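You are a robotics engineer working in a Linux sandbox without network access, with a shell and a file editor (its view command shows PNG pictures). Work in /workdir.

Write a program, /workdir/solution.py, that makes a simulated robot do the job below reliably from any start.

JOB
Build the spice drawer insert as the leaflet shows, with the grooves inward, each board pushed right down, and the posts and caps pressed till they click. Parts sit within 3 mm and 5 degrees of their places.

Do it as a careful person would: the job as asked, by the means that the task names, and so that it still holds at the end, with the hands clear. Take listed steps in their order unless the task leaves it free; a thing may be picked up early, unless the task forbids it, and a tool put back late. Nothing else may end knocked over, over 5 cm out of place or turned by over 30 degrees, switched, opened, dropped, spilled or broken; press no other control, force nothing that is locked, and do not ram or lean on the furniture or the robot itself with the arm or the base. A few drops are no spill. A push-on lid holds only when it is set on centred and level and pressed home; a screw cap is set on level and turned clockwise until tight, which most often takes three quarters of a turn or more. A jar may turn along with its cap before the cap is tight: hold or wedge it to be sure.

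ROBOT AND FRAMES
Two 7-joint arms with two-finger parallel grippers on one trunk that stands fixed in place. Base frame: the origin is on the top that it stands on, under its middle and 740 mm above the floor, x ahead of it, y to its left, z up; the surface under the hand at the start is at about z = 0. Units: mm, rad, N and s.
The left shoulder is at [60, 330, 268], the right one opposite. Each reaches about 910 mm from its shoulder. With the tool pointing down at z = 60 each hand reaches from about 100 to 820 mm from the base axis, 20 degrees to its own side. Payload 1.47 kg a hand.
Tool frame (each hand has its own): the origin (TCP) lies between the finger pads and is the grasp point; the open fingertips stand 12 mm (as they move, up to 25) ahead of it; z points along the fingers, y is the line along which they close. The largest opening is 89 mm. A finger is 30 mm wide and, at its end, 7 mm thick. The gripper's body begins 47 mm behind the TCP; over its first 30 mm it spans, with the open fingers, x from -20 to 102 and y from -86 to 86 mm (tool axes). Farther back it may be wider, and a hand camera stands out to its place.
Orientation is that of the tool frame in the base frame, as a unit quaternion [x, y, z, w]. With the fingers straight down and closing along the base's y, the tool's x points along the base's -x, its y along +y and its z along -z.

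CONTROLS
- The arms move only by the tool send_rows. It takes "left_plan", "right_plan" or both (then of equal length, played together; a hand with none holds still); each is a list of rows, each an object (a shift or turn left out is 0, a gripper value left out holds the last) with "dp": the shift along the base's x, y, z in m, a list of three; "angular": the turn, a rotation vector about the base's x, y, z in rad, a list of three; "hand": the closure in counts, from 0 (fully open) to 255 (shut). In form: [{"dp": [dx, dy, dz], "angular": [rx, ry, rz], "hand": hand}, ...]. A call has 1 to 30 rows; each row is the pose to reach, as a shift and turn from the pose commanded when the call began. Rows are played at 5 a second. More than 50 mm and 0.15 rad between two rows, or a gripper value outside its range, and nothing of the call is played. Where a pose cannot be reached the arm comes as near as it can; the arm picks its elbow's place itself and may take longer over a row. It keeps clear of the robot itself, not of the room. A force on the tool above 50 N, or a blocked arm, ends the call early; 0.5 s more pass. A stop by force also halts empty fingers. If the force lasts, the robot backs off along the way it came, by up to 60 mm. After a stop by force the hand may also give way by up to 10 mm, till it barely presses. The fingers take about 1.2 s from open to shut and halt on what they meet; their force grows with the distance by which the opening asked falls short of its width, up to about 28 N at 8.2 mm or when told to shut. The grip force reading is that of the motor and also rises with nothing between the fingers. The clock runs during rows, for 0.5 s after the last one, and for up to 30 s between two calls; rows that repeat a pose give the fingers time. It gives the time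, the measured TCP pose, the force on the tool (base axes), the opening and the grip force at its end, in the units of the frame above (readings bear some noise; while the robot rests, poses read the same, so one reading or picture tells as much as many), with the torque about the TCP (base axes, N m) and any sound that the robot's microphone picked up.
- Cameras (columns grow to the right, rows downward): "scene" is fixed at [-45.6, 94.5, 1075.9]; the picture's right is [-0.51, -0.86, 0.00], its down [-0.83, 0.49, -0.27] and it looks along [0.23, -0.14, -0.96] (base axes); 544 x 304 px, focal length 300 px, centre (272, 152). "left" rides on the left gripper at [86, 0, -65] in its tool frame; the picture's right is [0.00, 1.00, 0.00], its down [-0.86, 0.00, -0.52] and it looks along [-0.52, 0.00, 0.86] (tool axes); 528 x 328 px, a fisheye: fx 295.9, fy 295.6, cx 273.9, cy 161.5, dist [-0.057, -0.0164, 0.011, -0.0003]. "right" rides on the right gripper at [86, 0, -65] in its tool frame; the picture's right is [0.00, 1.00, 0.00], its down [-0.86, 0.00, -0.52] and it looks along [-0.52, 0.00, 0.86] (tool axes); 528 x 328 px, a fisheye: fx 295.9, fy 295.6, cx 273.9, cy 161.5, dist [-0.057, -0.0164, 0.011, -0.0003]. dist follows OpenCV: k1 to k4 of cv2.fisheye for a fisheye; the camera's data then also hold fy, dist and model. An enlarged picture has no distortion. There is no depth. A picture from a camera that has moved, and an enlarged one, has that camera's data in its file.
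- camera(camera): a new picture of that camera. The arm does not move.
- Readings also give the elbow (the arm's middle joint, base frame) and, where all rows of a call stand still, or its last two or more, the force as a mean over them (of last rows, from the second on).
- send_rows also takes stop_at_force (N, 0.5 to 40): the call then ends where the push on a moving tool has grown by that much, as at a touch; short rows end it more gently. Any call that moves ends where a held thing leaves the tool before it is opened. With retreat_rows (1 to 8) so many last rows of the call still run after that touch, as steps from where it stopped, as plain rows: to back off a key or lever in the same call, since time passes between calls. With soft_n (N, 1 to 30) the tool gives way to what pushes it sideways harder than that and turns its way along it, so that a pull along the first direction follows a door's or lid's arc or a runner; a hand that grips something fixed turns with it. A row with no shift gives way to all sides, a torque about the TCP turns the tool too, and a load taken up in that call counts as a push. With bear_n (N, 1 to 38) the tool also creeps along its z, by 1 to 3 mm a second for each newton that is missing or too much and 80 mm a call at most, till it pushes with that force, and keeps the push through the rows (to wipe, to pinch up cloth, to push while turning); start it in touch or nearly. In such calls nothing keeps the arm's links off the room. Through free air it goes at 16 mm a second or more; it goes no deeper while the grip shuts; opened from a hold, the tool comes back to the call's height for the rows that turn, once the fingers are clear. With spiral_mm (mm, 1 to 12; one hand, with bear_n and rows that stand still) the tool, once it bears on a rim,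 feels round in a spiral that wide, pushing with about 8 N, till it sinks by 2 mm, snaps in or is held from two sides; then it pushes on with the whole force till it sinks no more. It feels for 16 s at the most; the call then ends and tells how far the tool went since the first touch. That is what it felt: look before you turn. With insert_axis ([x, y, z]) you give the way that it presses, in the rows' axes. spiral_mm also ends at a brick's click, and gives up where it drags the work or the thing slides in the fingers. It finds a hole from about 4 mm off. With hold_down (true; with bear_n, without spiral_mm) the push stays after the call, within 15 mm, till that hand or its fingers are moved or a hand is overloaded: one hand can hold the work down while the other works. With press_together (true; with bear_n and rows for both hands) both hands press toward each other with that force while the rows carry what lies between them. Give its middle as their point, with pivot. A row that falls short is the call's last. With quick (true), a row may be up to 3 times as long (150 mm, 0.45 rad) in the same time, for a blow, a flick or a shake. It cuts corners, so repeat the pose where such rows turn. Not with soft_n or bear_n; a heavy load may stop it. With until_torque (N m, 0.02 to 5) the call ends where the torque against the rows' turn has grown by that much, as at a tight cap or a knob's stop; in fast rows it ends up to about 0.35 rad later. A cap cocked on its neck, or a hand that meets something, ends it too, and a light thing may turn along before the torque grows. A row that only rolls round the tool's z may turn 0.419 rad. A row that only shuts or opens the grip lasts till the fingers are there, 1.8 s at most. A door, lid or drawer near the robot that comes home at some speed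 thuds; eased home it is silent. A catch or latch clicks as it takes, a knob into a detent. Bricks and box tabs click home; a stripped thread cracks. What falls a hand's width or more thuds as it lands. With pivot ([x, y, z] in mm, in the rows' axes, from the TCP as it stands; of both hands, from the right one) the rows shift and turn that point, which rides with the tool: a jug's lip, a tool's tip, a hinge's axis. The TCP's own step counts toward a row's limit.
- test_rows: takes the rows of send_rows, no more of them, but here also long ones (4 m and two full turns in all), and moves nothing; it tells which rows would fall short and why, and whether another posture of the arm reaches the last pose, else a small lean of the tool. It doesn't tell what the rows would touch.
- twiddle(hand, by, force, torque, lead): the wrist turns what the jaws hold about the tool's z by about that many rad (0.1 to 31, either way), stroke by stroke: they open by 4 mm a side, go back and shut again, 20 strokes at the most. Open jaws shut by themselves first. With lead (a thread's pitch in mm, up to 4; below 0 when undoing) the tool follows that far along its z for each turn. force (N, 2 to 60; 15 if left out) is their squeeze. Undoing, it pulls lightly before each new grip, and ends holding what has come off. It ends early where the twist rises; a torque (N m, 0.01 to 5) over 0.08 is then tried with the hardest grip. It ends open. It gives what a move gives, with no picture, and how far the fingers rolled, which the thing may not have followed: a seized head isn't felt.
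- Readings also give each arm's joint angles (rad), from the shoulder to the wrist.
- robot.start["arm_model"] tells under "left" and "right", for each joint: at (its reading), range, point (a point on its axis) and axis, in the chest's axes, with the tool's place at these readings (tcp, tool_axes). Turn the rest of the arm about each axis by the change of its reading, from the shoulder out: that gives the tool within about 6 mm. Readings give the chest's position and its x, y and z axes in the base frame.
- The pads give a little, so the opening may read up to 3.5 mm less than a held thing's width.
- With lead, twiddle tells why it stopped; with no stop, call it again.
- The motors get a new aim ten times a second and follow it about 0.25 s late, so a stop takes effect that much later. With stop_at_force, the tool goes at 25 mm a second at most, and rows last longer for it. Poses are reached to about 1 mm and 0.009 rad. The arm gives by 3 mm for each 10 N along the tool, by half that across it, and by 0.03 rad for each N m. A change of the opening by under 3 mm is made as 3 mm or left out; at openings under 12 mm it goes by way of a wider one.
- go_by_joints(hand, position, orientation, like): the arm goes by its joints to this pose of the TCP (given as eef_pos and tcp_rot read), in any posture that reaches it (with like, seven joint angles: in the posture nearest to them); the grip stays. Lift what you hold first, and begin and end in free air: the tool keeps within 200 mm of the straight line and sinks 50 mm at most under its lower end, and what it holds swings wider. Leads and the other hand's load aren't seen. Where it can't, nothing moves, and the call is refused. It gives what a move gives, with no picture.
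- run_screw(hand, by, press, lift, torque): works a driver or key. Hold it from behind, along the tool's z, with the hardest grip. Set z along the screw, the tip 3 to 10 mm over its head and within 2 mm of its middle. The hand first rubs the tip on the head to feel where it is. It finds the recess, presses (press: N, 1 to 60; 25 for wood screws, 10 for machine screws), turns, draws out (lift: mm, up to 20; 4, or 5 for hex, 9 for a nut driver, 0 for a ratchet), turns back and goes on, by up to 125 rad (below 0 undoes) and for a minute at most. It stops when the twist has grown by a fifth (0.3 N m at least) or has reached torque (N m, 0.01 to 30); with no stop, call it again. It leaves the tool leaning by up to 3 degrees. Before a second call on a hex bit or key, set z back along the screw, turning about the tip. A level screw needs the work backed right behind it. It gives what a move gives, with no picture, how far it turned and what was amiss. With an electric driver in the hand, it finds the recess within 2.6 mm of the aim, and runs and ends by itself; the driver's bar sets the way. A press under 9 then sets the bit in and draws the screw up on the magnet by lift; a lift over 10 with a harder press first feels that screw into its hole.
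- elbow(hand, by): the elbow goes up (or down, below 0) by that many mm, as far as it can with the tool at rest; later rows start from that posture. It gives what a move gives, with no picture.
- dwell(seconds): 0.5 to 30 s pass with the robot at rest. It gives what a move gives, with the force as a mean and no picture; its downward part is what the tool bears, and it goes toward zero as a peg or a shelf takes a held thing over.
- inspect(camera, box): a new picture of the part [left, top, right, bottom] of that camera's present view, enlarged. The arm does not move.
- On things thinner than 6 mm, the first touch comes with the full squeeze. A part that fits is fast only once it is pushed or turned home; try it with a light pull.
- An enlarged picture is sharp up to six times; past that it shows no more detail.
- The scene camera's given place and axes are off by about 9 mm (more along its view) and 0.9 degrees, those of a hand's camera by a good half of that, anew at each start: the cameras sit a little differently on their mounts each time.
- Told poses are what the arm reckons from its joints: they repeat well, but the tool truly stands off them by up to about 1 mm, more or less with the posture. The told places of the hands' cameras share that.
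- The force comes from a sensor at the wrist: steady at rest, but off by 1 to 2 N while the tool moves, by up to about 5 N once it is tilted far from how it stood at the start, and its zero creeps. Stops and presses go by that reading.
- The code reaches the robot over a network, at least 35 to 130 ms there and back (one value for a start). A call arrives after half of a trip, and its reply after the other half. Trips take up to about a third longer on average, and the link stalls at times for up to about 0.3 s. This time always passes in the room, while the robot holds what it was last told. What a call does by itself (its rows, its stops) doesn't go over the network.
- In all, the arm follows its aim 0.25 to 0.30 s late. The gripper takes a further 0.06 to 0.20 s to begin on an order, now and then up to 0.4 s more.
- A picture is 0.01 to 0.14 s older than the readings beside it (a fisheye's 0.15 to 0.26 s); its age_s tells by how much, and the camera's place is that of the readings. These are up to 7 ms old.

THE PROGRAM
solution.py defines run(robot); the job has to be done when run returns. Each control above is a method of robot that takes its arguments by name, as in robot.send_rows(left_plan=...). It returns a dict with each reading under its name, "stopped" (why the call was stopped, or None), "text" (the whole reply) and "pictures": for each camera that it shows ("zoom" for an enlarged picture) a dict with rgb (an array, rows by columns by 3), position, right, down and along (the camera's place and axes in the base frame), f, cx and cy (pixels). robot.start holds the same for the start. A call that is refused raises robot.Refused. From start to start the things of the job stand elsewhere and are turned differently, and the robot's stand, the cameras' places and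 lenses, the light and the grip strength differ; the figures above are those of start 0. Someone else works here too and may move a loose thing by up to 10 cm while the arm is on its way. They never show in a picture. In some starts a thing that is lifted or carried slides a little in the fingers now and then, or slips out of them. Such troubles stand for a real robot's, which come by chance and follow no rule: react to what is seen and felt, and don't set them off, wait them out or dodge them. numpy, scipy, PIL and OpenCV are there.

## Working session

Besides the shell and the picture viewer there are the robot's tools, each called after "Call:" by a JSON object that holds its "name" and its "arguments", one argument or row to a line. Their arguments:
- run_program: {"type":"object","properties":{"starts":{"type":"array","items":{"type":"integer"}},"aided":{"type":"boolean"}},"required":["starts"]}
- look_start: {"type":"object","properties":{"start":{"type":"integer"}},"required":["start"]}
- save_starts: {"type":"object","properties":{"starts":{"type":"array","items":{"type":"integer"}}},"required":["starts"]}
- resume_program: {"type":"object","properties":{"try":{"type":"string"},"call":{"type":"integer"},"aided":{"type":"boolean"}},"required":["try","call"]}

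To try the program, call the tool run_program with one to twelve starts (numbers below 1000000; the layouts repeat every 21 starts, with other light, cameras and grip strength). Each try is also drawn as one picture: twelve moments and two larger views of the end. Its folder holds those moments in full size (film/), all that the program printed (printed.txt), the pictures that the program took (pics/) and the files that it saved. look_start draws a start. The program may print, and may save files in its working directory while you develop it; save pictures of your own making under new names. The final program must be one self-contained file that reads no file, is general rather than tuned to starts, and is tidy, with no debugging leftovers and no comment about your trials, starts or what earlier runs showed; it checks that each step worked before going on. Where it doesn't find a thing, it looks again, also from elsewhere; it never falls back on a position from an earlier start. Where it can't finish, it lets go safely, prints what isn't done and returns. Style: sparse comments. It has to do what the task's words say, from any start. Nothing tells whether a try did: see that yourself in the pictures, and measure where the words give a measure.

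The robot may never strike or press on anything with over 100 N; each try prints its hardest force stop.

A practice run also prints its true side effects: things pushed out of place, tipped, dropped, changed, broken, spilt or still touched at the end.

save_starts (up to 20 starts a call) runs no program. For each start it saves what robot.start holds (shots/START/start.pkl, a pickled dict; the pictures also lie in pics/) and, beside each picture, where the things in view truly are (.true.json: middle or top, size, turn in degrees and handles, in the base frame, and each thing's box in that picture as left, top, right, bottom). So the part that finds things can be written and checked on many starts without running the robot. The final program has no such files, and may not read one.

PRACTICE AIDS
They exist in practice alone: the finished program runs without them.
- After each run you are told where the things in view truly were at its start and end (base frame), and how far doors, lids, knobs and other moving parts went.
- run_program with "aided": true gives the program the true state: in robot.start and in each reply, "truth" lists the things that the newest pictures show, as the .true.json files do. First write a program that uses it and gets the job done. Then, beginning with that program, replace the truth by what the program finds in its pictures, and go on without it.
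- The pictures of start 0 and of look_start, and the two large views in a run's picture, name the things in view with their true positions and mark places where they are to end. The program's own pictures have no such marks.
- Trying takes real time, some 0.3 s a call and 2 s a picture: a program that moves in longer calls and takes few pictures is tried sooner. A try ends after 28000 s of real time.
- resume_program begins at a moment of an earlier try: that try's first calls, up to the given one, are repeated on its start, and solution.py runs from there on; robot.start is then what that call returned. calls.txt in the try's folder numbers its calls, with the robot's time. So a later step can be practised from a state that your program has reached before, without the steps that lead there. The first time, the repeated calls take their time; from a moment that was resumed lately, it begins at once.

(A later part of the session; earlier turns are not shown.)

```bash
cd /workdir && cat src/a_core.py src/d_arm.py
```

```text
"""Builds the spice drawer insert: posts, sides, dividers and caps, in the leaflet's order."""
import collections
import contextlib
import copy
import functools
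import itertools

import cv2
import numpy as np
from scipy.ndimage import gaussian_filter1d
from scipy.spatial.transform import Rotation

DOWN = np.diag([-1.0, 1.0, -1.0])
LENS = np.array([[0.0, -0.8561, -0.5168, 86.2], [1.0, 0.0, 0.0, 0.0],
                 [0.0, -0.5168, 0.8561, -64.6], [0.0, 0.0, 0.0, 1.0]])
MOUNT_PRIOR = (0.5, 0.5, 0.5, 0.25, 0.25, 0.25)
TIP = 25.3
TABLE = (-104, 684, -774, 410)
COLUMN = (60, 330)


class Trouble(Exception):
    """A step did not go as planned."""


class Short(Trouble):
    """An arm could not follow its path."""


class Lost(Trouble):
    """A part is not where it was last seen."""


class Stuck(Lost):
    """No part of a kind can be taken."""


# ---------------------------------------------------------------- geometry

def rot(axis, deg):
    return Rotation.from_euler(axis, deg, degrees=True).as_matrix()


def frame(p=(0, 0, 0), R=None):
    T = np.eye(4)
    T[:3, 3] = p
    if R is not None:
        T[:3, :3] = R
    return T


def flat(x, y, yaw=0.0, z=0.0):
    return frame((x, y, z), rot('z', yaw))


def inv(T):
    return frame(-T[:3, :3].T @ T[:3, 3], T[:3, :3].T)


def apply(T, P):
    return np.asarray(P, float) @ T[:3, :3].T + T[:3, 3]


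def moved(T, dx=0.0, dy=0.0, dz=0.0):
    return frame((dx, dy, dz)) @ T


def at_height(T, z):
    return moved(T, dz=z - T[2, 3])


def twist(v):
    """Frame from a shift in mm and a rotation vector in mrad."""
    return frame(v[:3], Rotation.from_rotvec(np.asarray(v[3:6]) / 1000).as_matrix())


def gap(A, B):
    """Shift and rotation vector that take A to B."""
    return B[:3, 3] - A[:3, 3], Rotation.from_matrix(B[:3, :3] @ A[:3, :3].T).as_rotvec()


def near(A, B, mm, deg):
    d, w = gap(A, B)
    return norm(d) <= mm and norm(w) <= np.radians(deg)


def blend(A, B, t):
    d, w = gap(A, B)
    return frame(A[:3, 3] + t * d, Rotation.from_rotvec(t * w).as_matrix() @ A[:3, :3])


def nudged(T, v):
    """T shifted by v[:3] and turned about its own origin by the rotation vector v[3:]."""
    return frame(T[:3, 3] + v[:3], Rotation.from_rotvec(v[3:]).as_matrix() @ T[:3, :3])


def fill(path, step, turn):
    """Poses along a path, after its first one, at most a step and a turn apart."""
    poses = []
    for A, B in zip(path, path[1:]):
        d, w = gap(A, B)
        n = int(np.ceil(max(norm(d) / step, norm(w) / turn) - 1e-6))
        poses += [blend(A, B, k / n) for k in range(1, n + 1)]
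    return poses


def thinned(path, n):
    return [path[k] for k in np.unique(np.linspace(0, len(path) - 1, n).round().astype(int))]


def norm(v):
    return np.linalg.norm(v, axis=-1)


def wrap(deg, period=360.0):
    return (deg + period / 2) % period - period / 2


def yaw_of(T):
    return np.degrees(np.arctan2(T[1, 0], T[0, 0]))


def wrist(yaw, lean=0.0, roll=0.0):
    """Tool axes; a positive lean raises the camera's side, and without a roll the jaws close level."""
    return Rotation.from_euler('ZYX', (yaw, lean, roll), degrees=True).as_matrix() @ DOWN


def wrist_angles(T):
    R = T[:3, :3] @ DOWN
    yaw = np.degrees(np.arctan2(-R[0, 1], R[1, 1]) if abs(R[2, 1]) < abs(R[2, 0]) else np.arctan2(R[1, 0], R[0, 0]))
    R = rot('z', -yaw) @ R
    return np.r_[yaw, np.degrees(np.arctan2(-R[(2, 1), (0, 2)], R[(0, 1), (0, 1)]))]


def eye_pose(eye, yaw, lean):
    R = wrist(yaw, lean)
    return frame(np.asarray(eye, float) - R @ LENS[:3, 3], R)


def view_pose(point, dist, yaw, lean, above=6.0):
    """Tool pose from which the point shows a little above the picture's middle."""
    R = wrist(yaw, lean)
    a = np.radians(above)
    return frame(np.asarray(point, float) - R @ apply(LENS, (0, -dist * np.sin(a), dist * np.cos(a))), R)


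def within(T, P, a, b):
    q = apply(inv(T), P)
    return (np.abs(q[..., 0]) < a) & (np.abs(q[..., 1]) < b)


def box(lo, hi):
    lo, hi = np.array(lo, float), np.array(hi, float)
    return frame((lo + hi) / 2), np.abs(hi - lo) / 2


def posed(T, boxes):
    return [(T @ B, half) for B, half in boxes]


def skin(boxes, step):
    """Points on the faces of the boxes."""
    points = []
    for T, half in boxes:
        P = np.stack(np.meshgrid(*(np.linspace(-h, h, int(2 * h / step) + 2) for h in half)), -1).reshape(-1, 3)
        points.append(apply(T, P[(np.abs(P) > half - 1e-6).any(1)]))
    return np.concatenate(points)


def inside(P, boxes, grow=0.0):
    """Which points lie in one of the boxes."""
    out = np.zeros(P.shape[:-1], bool)
    for T, half in boxes:
        out |= (np.abs(apply(inv(T), P)) < half + grow).all(-1)
    return out


def hidden(eye, P, boxes, grow=0.0):
    """Which points lie behind one of the boxes as seen from the eye."""
    out = np.zeros(P.shape[:-1], bool)
    for T, half in boxes:
        o = (eye - T[:3, 3]) @ T[:3, :3]
        d = (P - eye) @ T[:3, :3]
        d = np.where(np.abs(d) < 1e-9, 1e-9, d)
        a, b = (-half - grow - o) / d, (half + grow - o) / d
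        near, far = np.minimum(a, b).max(-1), np.maximum(a, b).min(-1)
        out |= (near < far) & (far > 0) & (near < 1)
    return out


def tip_reach(width):
    return float(np.interp(width, [0, 25, 47, 68, 89], [24.6, TIP, 23.6, 19.2, 12.3]))


def finger_boxes(width):
    tip, y, boxes = tip_reach(width), width / 2, []
    for s in (1, -1):
        boxes += [box((-16.5, s * y, tip - 42), (16.5, s * (y + 7), tip)),
                  box((-8, s * y, tip - 42), (8, s * (y + 13), tip - 11)),
                  box((-17, s * y, tip - 62), (17, s * (y + 19), tip - 36)),
                  box((-17, s * y, tip - 95), (17, s * min(y + 53, 87), tip - 58))]
    return boxes


def hand_boxes(width):
    """The fingers, the gripper, its camera and the wrist."""
    return finger_boxes(width) + [box((-30, -56, -62), (30, 56, -35)), box((-41, -56, -152), (41, 56, -60)),
                                  box((-60, -25, -118), (-30, 25, -73)), box((38, -30, -125), (116, 30, -62)),
                                  box((60, -30, -62), (104, 30, -44)), box((-46, -46, -292), (46, 46, -150))]


@functools.lru_cache
def hand_points(width):
    boxes = hand_boxes(width)
    return np.r_[skin(boxes[:8], 7), skin(boxes[8:-1], 10), skin(boxes[-1:], 16)]


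RING = np.array([rot('z', a) @ ((76, 0, -247) + rot('y', b) @ (52, 0, 0)) for a in range(0, 360, 8) for b in range(0, 360, 20)])


# ---------------------------------------------------------------- arms

class Arm:
    """One arm: keeps track of the commanded pose and turns paths into rows."""

    def __init__(self, robot, name):
        self.robot, self.name = robot, name
        self.side = 1 if name == 'left' else -1
        self.shoulder = np.add(robot.start['chest position'], robot.start['arm_model'][name]['point'][0])
        self.camera = Camera()
        self.offset, self.looks = np.zeros(6), 0
        self.load, self.parked, self.clicked = None, False, False
        self.read(robot.start)
        self.aim = self.pose

    def read(self, reply):
        key = self.name + '_'
        self.reading = frame(reply[key + 'eef_pos'], Rotation.from_quat(reply[key + 'tcp_rot']).as_matrix())
        self.pose = nudged(self.reading, self.offset)
        self.force = np.array(reply[key + 'ft_force'], float)
        self.torque = np.array(reply[key + 'wrist_torque'], float)
        self.width = float(reply[key + 'grip_width'])
        self.joints = np.array(reply[key + 'joint angles'], float)
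        self.elbow = np.array(reply[key + 'elbow'], float)
        snap, pop = (reply['text'].partition('heard')[2].rfind(sound) for sound in ('snap', 'pop'))
        self.clicked = self.clicked if snap == pop else snap > pop
        self.resting = False

    def rows(self, poses, hand=None):
        rows = []
        for T in poses:
            d, w = gap(self.aim, T)
            rows.append({'dp': (d / 1000).tolist(), 'angular': w.tolist()})
            if hand is not None:
                rows[-1]['hand'] = round(float(np.clip((88.7 - hand) / 0.3495, 0, 255)))
        return {self.name + '_plan': rows}

    def send(self, poses, hand=None, **options):
        """Plays one call; returns whether it ended at a touch that was asked for."""
        try:
            reply = self.robot.send_rows(**self.rows(poses, hand), **options)
        except self.robot.Refused as why:
            raise Trouble(f'a move was refused: {why}') from None
        self.read(reply)
        stop = reply['stopped'] or ''
        short = 'out of reach' in reply['text']
        self.aim = self.pose if stop or short or options.keys() & {'bear_n', 'soft_n'} else poses[-1]
        if self.load and ('left the tool' in stop or self.width < self.load.kind.width / 3):
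            name, self.load = self.load.kind.name, None
            raise Lost(f'a {name} slipped out of the fingers')
        if 'left the tool' in stop:
            return self.follow(poses[-1:], 14, hand=hand)
        if short:
            raise Short(f'the {self.name} arm fell short')
        if stop and 'as much as was asked' not in stop:
            raise Trouble(stop)
        return bool(stop)

    def follow(self, path, step=36.0, turn=0.14, hand=None, **options):
        """Moves along straight lines through the poses; True where a touch ended it."""
        poses = fill([self.aim] + list(path), step, turn) or [self.aim]
        for chunk in np.array_split(np.arange(len(poses)), -(-len(poses) // 22)):
            if self.send([poses[k] for k in chunk], hand, **options):
                return True
        d, w = gap(self.aim, self.pose)
        if norm(self.force) < 3:
            self.aim = blend(self.aim, self.pose, 1.0 if norm(d) > 2.5 or norm(w) > 0.02 else 0.25)
        return False

    def reaches(self, path, hand=None):
        """True if the arm can follow the path, False if it cannot take its last pose at all, else None."""
        try:
            text = self.robot.test_rows(**self.rows(path, hand))['text']
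        except self.robot.Refused:
            return None
        return True if 'every row is in reach' in text else False if 'no clear posture' in text else None

    def points(self, T, opening):
        """Points on the hand and on the ring where the forearm may end: on the shoulder's side, unless the tool leans far."""
        inward = np.cross(np.cross((0, 0, 1), apply(T, (0, 0, -247)) - self.shoulder), T[:3, 2]) @ T[:3, :3]
        ring = RING[(RING[:, :2] @ inward[:2] > -10 * norm(inward)) | (RING @ T[2, :3] < 247 * -T[2, 2] - 75)]
        return apply(T, np.r_[hand_points(round(opening)), ring])

    def rise(self, height):
        with contextlib.suppress(Short):
            self.follow([moved(self.aim, dz=height)], 14)

    def open_to(self, width):
        self.send([self.aim], hand=width)

    def shut(self, **options):
        self.send([self.aim] * (8 if options else 1), hand=-1, **options)

    def jump(self, T, like):
        """Goes by the joints to a pose in free air, in the posture nearest to the given one."""
        try:
            reply = self.robot.go_by_joints(hand=self.name, position=T[:3, 3].tolist(), like=list(like),
                                            orientation=Rotation.from_matrix(T[:3, :3]).as_quat().tolist())
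        except self.robot.Refused:
            return False
        self.read(reply)
        self.aim = self.pose
        return not reply['stopped']

    def rest(self):
        if not self.resting:
            self.read(self.robot.dwell(seconds=0.5))
            self.resting = True

    def look(self):
        """A picture at rest; it also ties the arm's readings to the frame in which the cameras are told."""
        self.rest()
        view = View(self.robot.camera(camera=self.name)['pictures'][self.name], self.camera, self.width)
        self.looks += 1
        change = (np.concatenate(gap(self.reading, view.tool)) - self.offset) / min(self.looks, 6)
        self.offset = self.offset + change
        self.pose, self.aim = view.tool, nudged(self.aim, change)
        return view

    def zoom(self, view, P, margin=8):
        """An enlarged picture of the part of the view that holds the points, or None."""
        uv = view.px(P)
        uv = uv[view.inside(uv, -margin)]
        if not len(uv):
            return None
        half = min(max(np.ptp(uv, axis=0).max() / 2 + margin, 36), 160)
        mid = np.clip((uv.min(0) + uv.max(0)) / 2, half, view.size - 1 - half)
        reply = self.robot.inspect(camera=self.name, box=[int(v) for v in (*(mid - half), *(mid + half))])
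        return View(reply['pictures']['zoom'], self.camera, self.width)

    def bearing(self, T):
        """How far the wrist is turned from where the camera faces the shoulder, which is the end of its range."""
        x, y = T[:2, 3] - self.shoulder[:2]
        return (wrist_angles(T)[0] - np.degrees(np.arctan2(y, x))) % 360

    def swing(self, A, B, delay=0.0):
        """Poses from A to B that keep off the arm's column and turn the wrist the way that its range allows.

        The delay is the share of the way, at each end, on which the tool doesn't turn.
        """
        angles, turn = wrist_angles(A), wrist_angles(B) - wrist_angles(A)
        (x0, y0), (x1, y1) = A[:2, 3] - self.shoulder[:2], B[:2, 3] - self.shoulder[:2]
        turn[0] = self.bearing(B) - self.bearing(A) + wrap(np.degrees(np.arctan2(y1, x1) - np.arctan2(y0, x0)))
        n = int(max(np.abs(turn).max() / 7 / (1 - 2 * delay), norm(B[:3, 3] - A[:3, 3]) / 30)) + 1
        poses = []
        for t in np.arange(1, n) / n:
            s = np.clip((t - delay) / (1 - 2 * delay), 0, 1)
            T = frame(blend(A, B, t)[:3, 3], wrist(*(angles + s * turn)))
            poses.append(self.outward(T, min(250, self.radius(A) + 10 * n * t, self.radius(B) + 10 * n * (1 - t))))
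        return [A] + poses + [B]

    def radius(self, T):
        """How far the nearer of fingertips and wrist is from the column."""
        return norm(apply(T, ((0, 0, TIP), (0, 0, -247)))[:, :2] - self.shoulder[:2]).min()

    def outward(self, T, radius):
        out = apply(T, (0, 0, -100))[:2] - self.shoulder[:2]
        return moved(T, *(out / norm(out) * max(0, radius - self.radius(T))))

    def strain(self, T):
        """A cost for how awkward the pose is; infinite where it is plainly out of reach."""
        out = apply(T, (0, 0, -247)) - self.shoulder
        twisted = abs(self.bearing(T) - 180)
        if norm(out) > 725 or norm(out[:2]) < 130 or twisted > 168:
            return np.inf
        folded = max(0, 260 - norm(out[:2])) / 40 + max(0, 235 - norm(out)) / 8
        return 0.5 * (twisted / 90) ** 3 + max(0, norm(out) - 620) / 25 + folded

    def wound(self):
        return bool((np.abs(self.joints[:5:2]) > (2.4, 1.75, 1.75)).any())

    def lift_elbow(self):
        if self.elbow[2] < 400:
            self.read(self.robot.elbow(hand=self.name, by=300))
```

```bash
cd /workdir && sed -n 1,480p src/f_job.py
```

```text
# ---------------------------------------------------------------- the bench

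OPEN, SAG, HOVER = 89, 12, 60
POSTURE = (0, -0.4, 0, 2.0, 0, 1.5, -1.57)
SURVEY = {'right': [((310, -180, 440), -90, 24), ((335, 75, 370), -90, 24), ((300, -445, 350), -90, 24),
                    ((440, -510, 400), -100, 8), ((140, -590, 400), -160, 24)],
          'left': [((150, 160, 420), 70, 24), ((440, 190, 420), 90, 24)]}
CALIBRATION = {'right': [((70, -90, 300), -60, 30), ((-60, -10, 290), -25, 0), ((0, 130, 300), -90, 0),
                         ((0, 80, 230), -100, 35), ((110, 0, 260), -175, 0), ((60, 20, 210), -100, 35)],
               'left': [((-40, 110, 300), 20, 20), ((0, 60, 240), 90, 35), ((-20, 130, 300), -90, 0),
                        ((90, 20, 280), 170, 10)]}
RING_VIEWS = (-60, 50), (-60, 0), (0, 0), (60, 0), (60, 50), (0, 45)
HAUNTS = (340, -470), (360, 130), (230, 250), (60, 130), (90, -160), (130, -590)


class Bench:
    """Knows where things are, and moves the hands among them."""

    def __init__(self, robot):
        self.arms = self.left, self.right = Arm(robot, 'left'), Arm(robot, 'right')
        self.ground = ground_heights(self.arms)
        self.base, self.loose, self.fitted, self.trail = None, [], [], []

    def busy(self):
        return next((arm for arm in self.arms if arm.load), None)

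    def boxes(self, base=None, but=None):
        base = self.base if base is None else base
        return [b for things, T in ((self.loose, np.eye(4)), (self.fitted, base)) for thing in things if thing is not but for b in thing.boxes(T)]

    def solids(self, but=None):
        return [] if self.base is None else self.boxes(but=but) + posed(self.base, BASE_BODY)

    def relief(self, but=None):
        return Relief(self.ground, self.solids(but))

    def go(self, arm, T, hand=None):
        """Takes a hand, with what it holds, over everything to the pose."""
        self.park(self.arms[arm is self.left])
        if not self.travel(arm, T, hand):
            self.home(arm)
            if not self.travel(arm, T, hand):
                raise Trouble('there is no clear way')

    def above(self, arm, T, height, hand, least):
        """Takes a hand over the pose: to the height and opening that are wished, or else to those that were tested."""
        self.park(self.arms[arm is self.left])
        if not self.travel(arm, moved(T, dz=height), hand):
            self.go(arm, moved(T, dz=HOVER), least)

    def travel(self, arm, T, hand=None, relief=None):
        path = self.way(arm, T, max(arm.width, hand or 0), arm.load, relief or self.relief())
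        if not path:
            return False
        arm.parked = False
        try:
            arm.follow(path, hand=hand)
        except Short:
            return False
        arm.lift_elbow()
        return True

    def way(self, arm, T, opening, load, relief, lead=(), then=()):
        """A clear path to the pose that the arm can follow, between a lead and a sequel if they are given, or None."""
        A = lead[-1] if lead else arm.aim
        load = skin(load.boxes(), 6) if load else np.zeros((0, 3))
        wide = [at_height(arm.outward(Q, 340), max(Q[2, 3], 200)) for Q in (A, T)]
        ahead = [at_height(moved(Q, dx=max(0, 240 - Q[0, 3])), max(Q[2, 3], 150)) for Q in (A, T)]
        for via, delay in (([], 0), (wide, 0), ([], 0.3), (wide, 0.4), (ahead, 0))[:4 + (min(A[0, 3], T[0, 3]) < 150)]:
            poses = [Q for a, b in zip([A] + via, via + [T]) for Q in arm.swing(a, b, delay)]
            path = relief.over(poses, [np.r_[arm.points(Q, opening), apply(moved(Q, dz=-SAG), load)] for Q in poses])
            if path:
                verdict = arm.reaches([*lead, *thinned(path, 30 - len(lead) - len(then)), *then], opening)
                if verdict is not None:
                    return path if verdict else None
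        return None

    def approach(self, arm, T, opening, load, relief, lead=()):
        """A few poses that lead over to the pose, down to it and up again, or None if the arm has no leeway there."""
        inward = (arm.shoulder - T[:3, 3]) * (1, 1, 0)
        then = [moved(T, *(4 * inward / norm(inward) - (0, 0, 2))), moved(T, dz=HOVER)]
        path = self.way(arm, then[-1], opening, load, relief, lead, then)
        return path and thinned(path, 10) + then

    def home(self, arm):
        """Takes the arm to its usual posture, high above the table."""
        T = frame((360, 200 * arm.side, 330) if arm.load else (330, 330 * arm.side, 360), wrist(90 * arm.side))
        if not self.travel(arm, T):
            arm.rise(T[2, 3] - arm.aim[2, 3])
        arm.parked = False
        arm.jump(T, POSTURE)

    def park(self, arm):
        if not arm.parked:
            T = frame((290, 510 * arm.side, 330), wrist(130 * arm.side))
            if not self.travel(arm, T) or arm.wound():
                self.home(arm)
                self.travel(arm, T)
            arm.parked = True

    def wake(self):
        for arm in self.arms:
            x, y, _ = arm.pose[:3, 3]
            arm.follow([frame((min(x, 380), y, 370), arm.pose[:3, :3])], 45, hand=OPEN)
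        for arm in self.arms:
            arm.jump(frame((330, 330 * arm.side, 350), wrist(90 * arm.side)), POSTURE)

    def visit(self, arm, T, relief):
        """Takes the hand to the pose if it can be there."""
        hand = None if arm.load else OPEN
        return arm.strain(T) + relief.crowding(arm.points(T, OPEN)) < np.inf and self.travel(arm, T, hand, relief)

    def tour(self, arm, poses, insist=False):
        """Pictures from those of the poses that the arm can take, if it is to insist also by way of its home."""
        views, relief = [], self.relief()
        self.park(self.arms[arm is self.left])
        if arm.wound():
            self.home(arm)
        for T in poses:
            there = self.visit(arm, T, relief)
            if insist and not there:
                self.home(arm)
                there = self.visit(arm, T, relief)
            if there:
                views.append(arm.look().without(arm.load))
            else:
                log('skipped view', T[:3, 3], relief.crowding(arm.points(T, OPEN)))
        return views

    def survey(self, turn):
        return [view for arm in (self.left, self.right) for view in self.tour(
            arm, [eye_pose(eye, yaw + turn, lean) for eye, yaw, lean in SURVEY[arm.name]], True)]

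    def get_to_know(self, turn):
        """Finds the base, learns how the cameras sit, maps the table and finds the parts."""
        views = self.survey(turn)
        self.base = next((T for T in map(spot_base, views[2:] + views[:2]) if T is not None), None)
        if self.base is None:
            raise Lost('the base was not found')
        self.ground, self.loose = ground_heights(self.arms, views, self.base), []
        for arm in (self.left, self.right):
            poses = [eye_pose(self.base[:3, 3] + offset, yaw, lean) for offset, yaw, lean in CALIBRATION[arm.name]]
            more = self.tour(arm, poses)
            base, share = fit(more, BASE_EDGES, self.base, (0, 1, 2, 5), (14, 11, 8, 5, 3, 2, 1.2, 1.2), camera=arm.camera)
            log('cal', arm.name, len(more), base[:3, 3], round(yaw_of(base), 2), round(share, 2), arm.camera.mount)
            if share < 0.85 or len(more) < 3:
                arm.camera.mount = np.zeros(6)
                raise Lost('the base did not show clearly')
            self.base = base
        self.ground = ground_heights(self.arms, views, self.base)
        self.note(views, BOARDS)
        log('loose', sorted(collections.Counter(t.kind.name + t.kind.__class__.__name__[0] for t in self.loose).items()))

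    def ring(self, point, turn):
        """Pictures of a place from several sides."""
        arm = self.left if point[1] > 60 else self.right
        yaw = np.degrees(np.arctan2(*(arm.shoulder[:2] - point)[::-1])) + turn
        return self.tour(arm, [view_pose((*point, 30), 310, yaw + side, lean) for side, lean in RING_VIEWS])

    def overlook(self, arm, turn):
        """Pictures of the base."""
        poses = [view_pose(self.base[:3, 3], 340, yaw * arm.side + turn, lean) for yaw, lean in ((100, 24), (70, 10), (160, 10))]
        return self.tour(arm, poses, True)

    def missing(self):
        wanted = collections.Counter(kind.name for kind, _ in STEPS[len(self.fitted):])
        return wanted - collections.Counter(thing.kind.name for thing in self.loose)

    def take_stock(self, turn):
        """Looks over the table again for the base and the loose parts, and for missing ones first where things went wrong."""
        if self.busy():
            return self.find_base(self.overlook(self.busy(), turn))
        views = self.survey(turn)
        self.find_base(views)
        self.loose = [thing for thing in self.loose if thing.kind in BOARDS]
        self.note(views)
        for place in (*self.trail, self.base[:2, 3], *HAUNTS):
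            if not self.missing():
                break
            log('missing', dict(self.missing()), place)
            views += self.ring(place, turn)
            self.note(views)
            while self.seek(views):
                self.note(views)
        log('loose', sorted(collections.Counter(t.kind.name + t.kind.__class__.__name__[0] for t in self.loose).items()))

    def seek(self, views):
        """Looks for a missing board in any attitude; True if one was found."""
        boards = [board for board in BOARDS if board.name in self.missing()]
        if not boards:
            return False
        traces = [Traces(view, self.solids()) for view in views]
        edges = spot_edges(traces, self.relief())
        found = [(*Slab(board).spot(traces, edges), board) for board in boards]
        found += [(0.4, thing.pose, thing.kind) for view in views[::-1]
                  for thing in spot_boards(view, self.base, self.solids(), [board for board in boards if board.grooves])]
        rating, T, board = max(found, key=lambda f: f[0])
        if rating > 0.34:
            P = skin(posed(T, board.body), 6)
            sunk = self.base[2, 3] * within(self.base, P, 146, 106) - P[:, 2]
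            self.loose.append(astray(board, moved(T, dz=np.clip(sunk.max(), 0, 4))))
            log('found', board.name, round(rating, 2), (T @ board.body[0][0])[:3, 3], round(yaw_of(T)), 'tilt', round(np.degrees(np.arccos(T[2, 2]))), data=_state(self))
        return rating > 0.34

    def fit_base(self, views, T, reaches):
        """How well the views show the base and its fitted sides near that pose, and where."""
        outline = copy.copy(BASE_EDGES)
        for thing in self.fitted:
            if thing.kind in (LONG_SIDE, SHORT_SIDE):
                outline.join(thing.kind.sparse, thing.pose)
        return fit(views, outline, T, LEVEL, reaches, posed(frame((0, 0, -1)), self.boxes(T)))[::-1]

    def find_base(self, views):
        views, found = [view for view in views if view.camera is views[-1].camera], []
        spotted = [spot_base(view, len(self.fitted) > 6) for view in views[:4]]
        spotted = [at_height(T, self.base[2, 3]) @ flat(0, 0, 180 * (abs(wrap(yaw_of(T) - yaw_of(self.base))) > 90))
                   for T in spotted if T is not None]
        for shift in ((0, 0, 0), *itertools.product((14, -14), (14, -14), (4, -4))):
            for T in [self.base] + spotted:
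                found.append(self.fit_base(views, self.fit_base(views, T @ flat(*shift), (12, 8, 5))[1], (5, 3, 2, 1.2)))
            share, T = max(found, key=lambda f: f[0])
            if share > 0.75:
                break
        log('base', gap(self.base, T)[0], round(yaw_of(T) - yaw_of(self.base), 1), [round(f[0], 2) for f in found])
        if share < 0.55:
            raise Lost('the base was not found')
        self.base = T

    def floor(self, kind, T):
        """The height of what a post or cap rests on there."""
        if within(self.base, T[:3, 3], 150, 110):
            return self.base[2, 3]
        return 1.0 if kind is STANDING and self.ground_at(T, 16) > 0 else 0.0

    def inland(self, point, shift):
        """Whether the shift keeps the point well on the table, or takes it away from the edge."""
        ends = [np.clip(point[:2] + t * shift[:2], (-20, TABLE[2]), (TABLE[1] - 40, TABLE[3] - 40)) for t in (0, 1)]
        before, after = norm(point[:2] + np.outer((0, 1), shift[:2]) - ends)
        return after == 0 or after < before - 10

    def ground_at(self, T, reach):
        (x, y), n = np.round((T[:2, 3] - ROOM[::2]) / 2).astype(int), reach // 2
        return self.ground[y - n:y + n + 1, x - n:x + n + 1].max()

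    def note(self, views, boards=()):
        """Lists the loose posts and caps anew, and upright boards of the given kinds."""
        self.loose, found = [thing for thing in self.loose if not isinstance(thing.kind, Small)], []
        known = [b for thing in self.fitted for b in thing.boxes(self.base)]
        for view in views:
            found += [(2 + thing.kind.length / 1000 - norm(thing.pose[:2, 3] - view.eye[:2]) / 10000, thing)
                      for thing in spot_boards(view, self.base, known, boards)]
            if view.smalls is None:
                view.smalls = [(score, kind, T) for kind in (LYING, STANDING, CAP) for score, T in kind.spot(view, view.area)]
            found += [(score - norm(T[:2, 3] - view.eye[:2]) / 1000, Thing(kind, at_height(T, self.floor(kind, T))))
                      for score, kind, T in view.smalls if not hidden(view.eye, apply(T, (0, 0, kind.top)), known, 3)]
        for _, thing in sorted(found, key=lambda f: -f[0]):
            P = skin([(B, half * 0.7) for B, half in thing.boxes()], 8)
            if ((thing.kind not in BOARDS or thing.kind.name in self.missing()) and 0 <= self.ground_at(thing.pose, 8) <= 20
                    and not inside(P, self.boxes(), 3).any()):
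                self.loose.append(thing)

    def track(self, view):
        """Measures the base anew, if enough of it is in view; False where it is not in its place."""
        if view.shows(apply(self.base, BASE_EDGES.P)).sum() < 60:
            log('track: not in view')
            return True
        starts = [(0, 0, 6), (0, 0, 2), (3, 0, 3), (-3, 0, 3), (0, 3, 3), (0, -3, 3)]
        share, base = max((self.fit_base([view], self.base @ flat(x, y), (reach, min(reach, 3), 1.5, 1.2)) for x, y, reach in starts),
                          key=lambda f: f[0])
        log('track', gap(self.base, base)[0], round(yaw_of(base) - yaw_of(self.base), 2), round(share, 2))
        if share > 0.45:
            self.base = base
        return share > 0.45

    def examine(self, arm, thing):
        """The pose of a part that is about where it is listed, or None."""
        view, kind, T = arm.look(), thing.kind, thing.pose
        if isinstance(kind, Fallen):
            return kind.measure(view, T, self.solids(but=thing))
        if kind in BOARDS:
            seen = kind.measure(view, T)
            return kind.spot(view, T) if seen is None else seen
        zoom = arm.zoom(view, kind.corners(T, 8))
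        if zoom is None:
            return None
        turns = tuple(yaw_of(T) + np.arange(-12, 13, 4)) if kind is not CAP else (yaw_of(T),)
        starts = [Q for _, Q in kind.spot(zoom, around(T, 65), T[2, 3], 1, 1.0, turns) if norm(gap(T, Q)[0]) < 12]
        seen = next((Q for Q in (kind.measure(zoom, Q) for Q in starts + [T]) if Q is not None), None)
        log('examine', kind.name, len(starts), None if seen is None else (gap(T, seen)[0], round(wrap(yaw_of(seen) - yaw_of(T)), 1)), data=(kind.__class__.__name__, T, seen))
        return seen


# ---------------------------------------------------------------- a board into its grooves

RIM, STRIDE = 55.5, 2.4
ALONG, ACROSS, SKEW, DEPTH, DIP = np.eye(5)


class Entry:
    """Feels a tipped board into its grooves, one end after the other.

    A state tells where the first end's lower corner is (along, across, below the rim) and how the other one differs.
    """

    def __init__(self, arm, goal):
        self.arm, self.size = arm, np.array([arm.load.kind.length / 2, 0, -arm.load.kind.height])
        self.state = -12 * (DEPTH + DIP)
        for yaw in (0, 180):
            self.held = arm.load.pose @ flat(0, 0, yaw)
            self.seat = goal @ self.held
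            if arm.reaches([self.tool(self.state), self.tool(6 * DEPTH - 12 * DIP)]):
                break
        self.move(self.state)
        self.force, self.torque = arm.force, arm.torque

    def tool(self, state):
        along, across, skew, depth, dip = state
        R = Rotation.from_rotvec((0, -dip / 2 / self.size[0], -skew / 2 / self.size[0])).as_matrix()
        return self.seat @ frame(self.size + (along, across, RIM - depth), R) @ frame(-self.size) @ inv(self.held)

    def move(self, *states):
        self.state = states[-1]
        self.arm.send([self.tool(state) for state in states + states[-1:]])

    def bears(self, end):
        """The upward force on the first (1) or the other (-1) end."""
        other = self.held[:3, 3] + self.held[:3, :3] @ (self.size * (-end, 1, 1))
        moment = self.arm.torque - self.torque - np.cross(self.arm.pose[:3, :3] @ other / 1000, self.arm.force - self.force)
        return -end * moment @ self.seat[:3, 1] * 500 / self.size[0]

    def probe(self, end, aside, down, strides):
        """Lowers an end by so many strides, trying further places to the sides as long as it comes to rest."""
        for shift in (0, 1, -2, 3, -4, 5, -6, 7, -8):
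            if shift:
                lifted = self.state - 6 * down
                self.move(lifted, lifted + shift * aside, lifted + shift * aside, self.state + shift * aside)
            while self.bears(end) < 1.3:
                if strides == 0:
                    log('probe', end, self.state)
                    return True
                self.move(self.state + STRIDE * down)
                strides -= 1
            log('rests', end, self.state, round(self.bears(end), 1), round(self.bears(-end), 1))
            strides = max(strides, 1)
        return False

    def abut(self):
        """Slides the first end up to its groove's floor and eases it off again; gives where the board's middle is best."""
        while (self.force - self.arm.force) @ self.seat[:3, 0] < 1.5:
            if self.state @ ALONG > 5.5:
                raise Trouble('a board found no groove')
            self.move(self.state + 1.2 * ALONG)
        log('abut', self.state, (self.force - self.arm.force) @ self.seat[:3, :3])
        floor, side = self.state @ ALONG, self.arm.load.kind.grooves
        self.move(self.state - (1.2 if side else 2.4) * ALONG)
        return floor - 1.2 if side else 0.3 * (floor - 4.2)

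    def run(self):
        """Gives the tool's goal once both ends are in."""
        along = -1.2
        for _ in range(3):
            self.move(self.state - 12 * DEPTH, along * ALONG - 12 * (DEPTH + DIP), along * ALONG - 6 * DEPTH - 12 * DIP)
            if not self.probe(1, ACROSS, DEPTH, 5):
                along -= 2.4
                continue
            if self.bears(-1) > 1.3:
                break
            middle = self.abut()
            if self.probe(-1, SKEW, DIP, 5):
                self.move(self.state * (1 - ALONG) + middle * ALONG)
                return self.tool(self.state * (ALONG + ACROSS + SKEW) + RIM * DEPTH)
            along = self.state @ ALONG + 2
        raise Trouble('a board did not enter its grooves')


# ---------------------------------------------------------------- the job

STEPS = ([(STANDING, flat(x, y, 0, -11)) for x, y in SOCKETS]
         + [(LONG_SIDE, flat(0, y, 180 * (y > 0), 55)) for y in (95, -95)]
         + [(SHORT_SIDE, flat(x, 0, 90 * np.sign(x), 55)) for x in (135, -135)]
         + [(LONG_DIVIDER, flat(0, y, 0, 50)) for y in (31.7, -31.7)]
         + [(SHORT_DIVIDER, flat(x, 0, 90, 50)) for x in (0, 67.5, -67.5)]
         + [(CAP, flat(x, y, 0, 56)) for x, y in SOCKETS])

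TURNS = (0, 0, 0, 20, -20, 10, -10, 0, 15, -15)
RUBS = list(itertools.product((1.2, 2.2, 3.4, 4.6), (0, 180)))
HOPS = 1.2 * np.array([(1, 0), (-1, 0), (0, 1), (0, -1), (2, 0), (-2, 0), (1, 1), (-1, -1), (1, -1), (-1, 1)])

Choice = collections.namedtuple('Choice', 'cost tool part tag')


class Job(Bench):
    """Takes the parts to their seats, one by one."""

    def __init__(self, robot):
        super().__init__(robot)
        self.tried, self.ready, self.settled = collections.Counter(), False, np.eye(4)

    def ranked(self, arm, relief, items, grip, opening):
        """The items, (cost, pose of the part, tag), at which the hand fits, the cheapest first."""
        choices = [Choice(cost + arm.strain(T @ grip), T @ grip, T, tag) for cost, T, tag in items]
        choices = [c._replace(cost=c.cost + relief.crowding(arm.points(c.tool, opening))) for c in choices if c.cost < np.inf]
        return sorted((c for c in choices if c.cost < np.inf), key=lambda c: c.cost)

    def holds(self, arm, relief, sources, grasp):
        """The ranked ways to use the grasp on one of the sources with nothing else between the jaws."""
        between = grid((-15, 16, -grasp.opening / 2, grasp.opening / 2), 3.0, tip_reach(grasp.opening) - 4)
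        return [c for c in self.ranked(arm, relief, sources, grasp.pose, grasp.opening)
                if not (isinstance(c.tag.kind, Fallen) and inside(apply(c.tool, between), self.boxes(but=c.tag)).any())]

    @staticmethod
    def mark(arm, grasp):
        return arm.name, *np.round(grasp.pose[:3, 3] / 3)

    def plan(self, things, targets):
        """The arm, the thing and the grasp with which it is best taken to one of the targets, or None."""
        relief, kind, options, leads = self.relief(), things[0].kind, [], {}
        sources = [(thing.doubt, thing.pose @ turn, thing) for thing in things for turn in kind.turns]
        for arm, grasp in itertools.product(self.arms, kind.grasps):
            picks = self.holds(arm, relief, sources, grasp)
            cost = grasp.cost + kind.hands[arm.name] + 3 * self.tried[self.mark(arm, grasp)]
            options.append((cost, arm, grasp, picks, picks and self.ranked(arm, relief, targets, grasp.pose, grasp.width + 9)))
        for _ in range(80):
            options = [option for option in options if option[3] and option[4]]
            if not options:
                break
            _c, arm, grasp, picks, places = min(options, key=lambda o: o[0] + o[3][0].cost + o[4][0].cost)
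            self.park(self.arms[arm is self.left])
            if arm.wound():
                self.home(arm)
            key = picks[0].tool.tobytes() + arm.aim.tobytes()
            if key not in leads:
                leads[key] = self.approach(arm, picks[0].tool, grasp.opening, None, relief)
            if not leads[key]:
                del picks[0]
            elif not self.approach(arm, places[0].tool, grasp.width + 9, Thing(kind, inv(grasp.pose)), relief, leads[key]):
                del places[0]
            else:
                thing = picks[0].tag
                thing.pose = picks[0].part
                log('plan', arm.name, kind.name, _, np.round([_c, picks[0].cost, places[0].cost], 1), np.round(picks[0].tool[:2, 3]), np.round(wrist_angles(picks[0].tool)), np.round(wrist_angles(places[0].tool)))
                return arm, thing, grasp
        return None

    @staticmethod
    def lifted(thing):
        return [(0, moved(thing.pose, dz=80), None)]

    def choose(self, kind, targets):
        """A plan for a part of the kind, which is first dragged into the open if need be."""
        things = [thing for thing in self.loose if thing.kind is kind]
        for k in range(3 if things else 0):
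            choice = self.plan(things, targets)
            if choice:
                return choice
            awkward = (thing for thing in things if kind in (LYING, CAP) or not self.plan([thing], self.lifted(thing)))
            if k == 2 or not any(self.drag(thing) for thing in awkward):
                break
        raise Stuck(f'no {kind.name} can be taken')

    def pick(self, kind, targets):
        """Lifts a part of the kind so that it can be brought to one of the targets; gives the arm."""
        if self.busy():
            return self.busy()
        for _ in range(8):
            arm, thing, grasp = self.choose(kind, targets)
            T, mark = thing.pose @ grasp.pose, self.mark(arm, grasp)
            yaw, lean, _ = wrist_angles(T)
            self.tried[mark] += 1
            if kind is not LYING or lean > 0 or not self.visit(arm, view_pose(thing.pose[:3, 3], 190, yaw, 10), self.relief()):
                self.above(arm, T, 70 if isinstance(kind, Small) else 105, OPEN, grasp.opening)
            expected, seen = thing.pose, self.examine(arm, thing)
            if seen is None:
                self.loose.remove(thing)
                raise Lost(f'a {kind.name} is not where it was')
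            thing.pose, T = seen, seen @ grasp.pose
            if not near(seen, expected, 8, 12):
                self.tried[mark] -= 1
            elif self.approach(arm, T, grasp.opening, None, self.relief()):
                break
```

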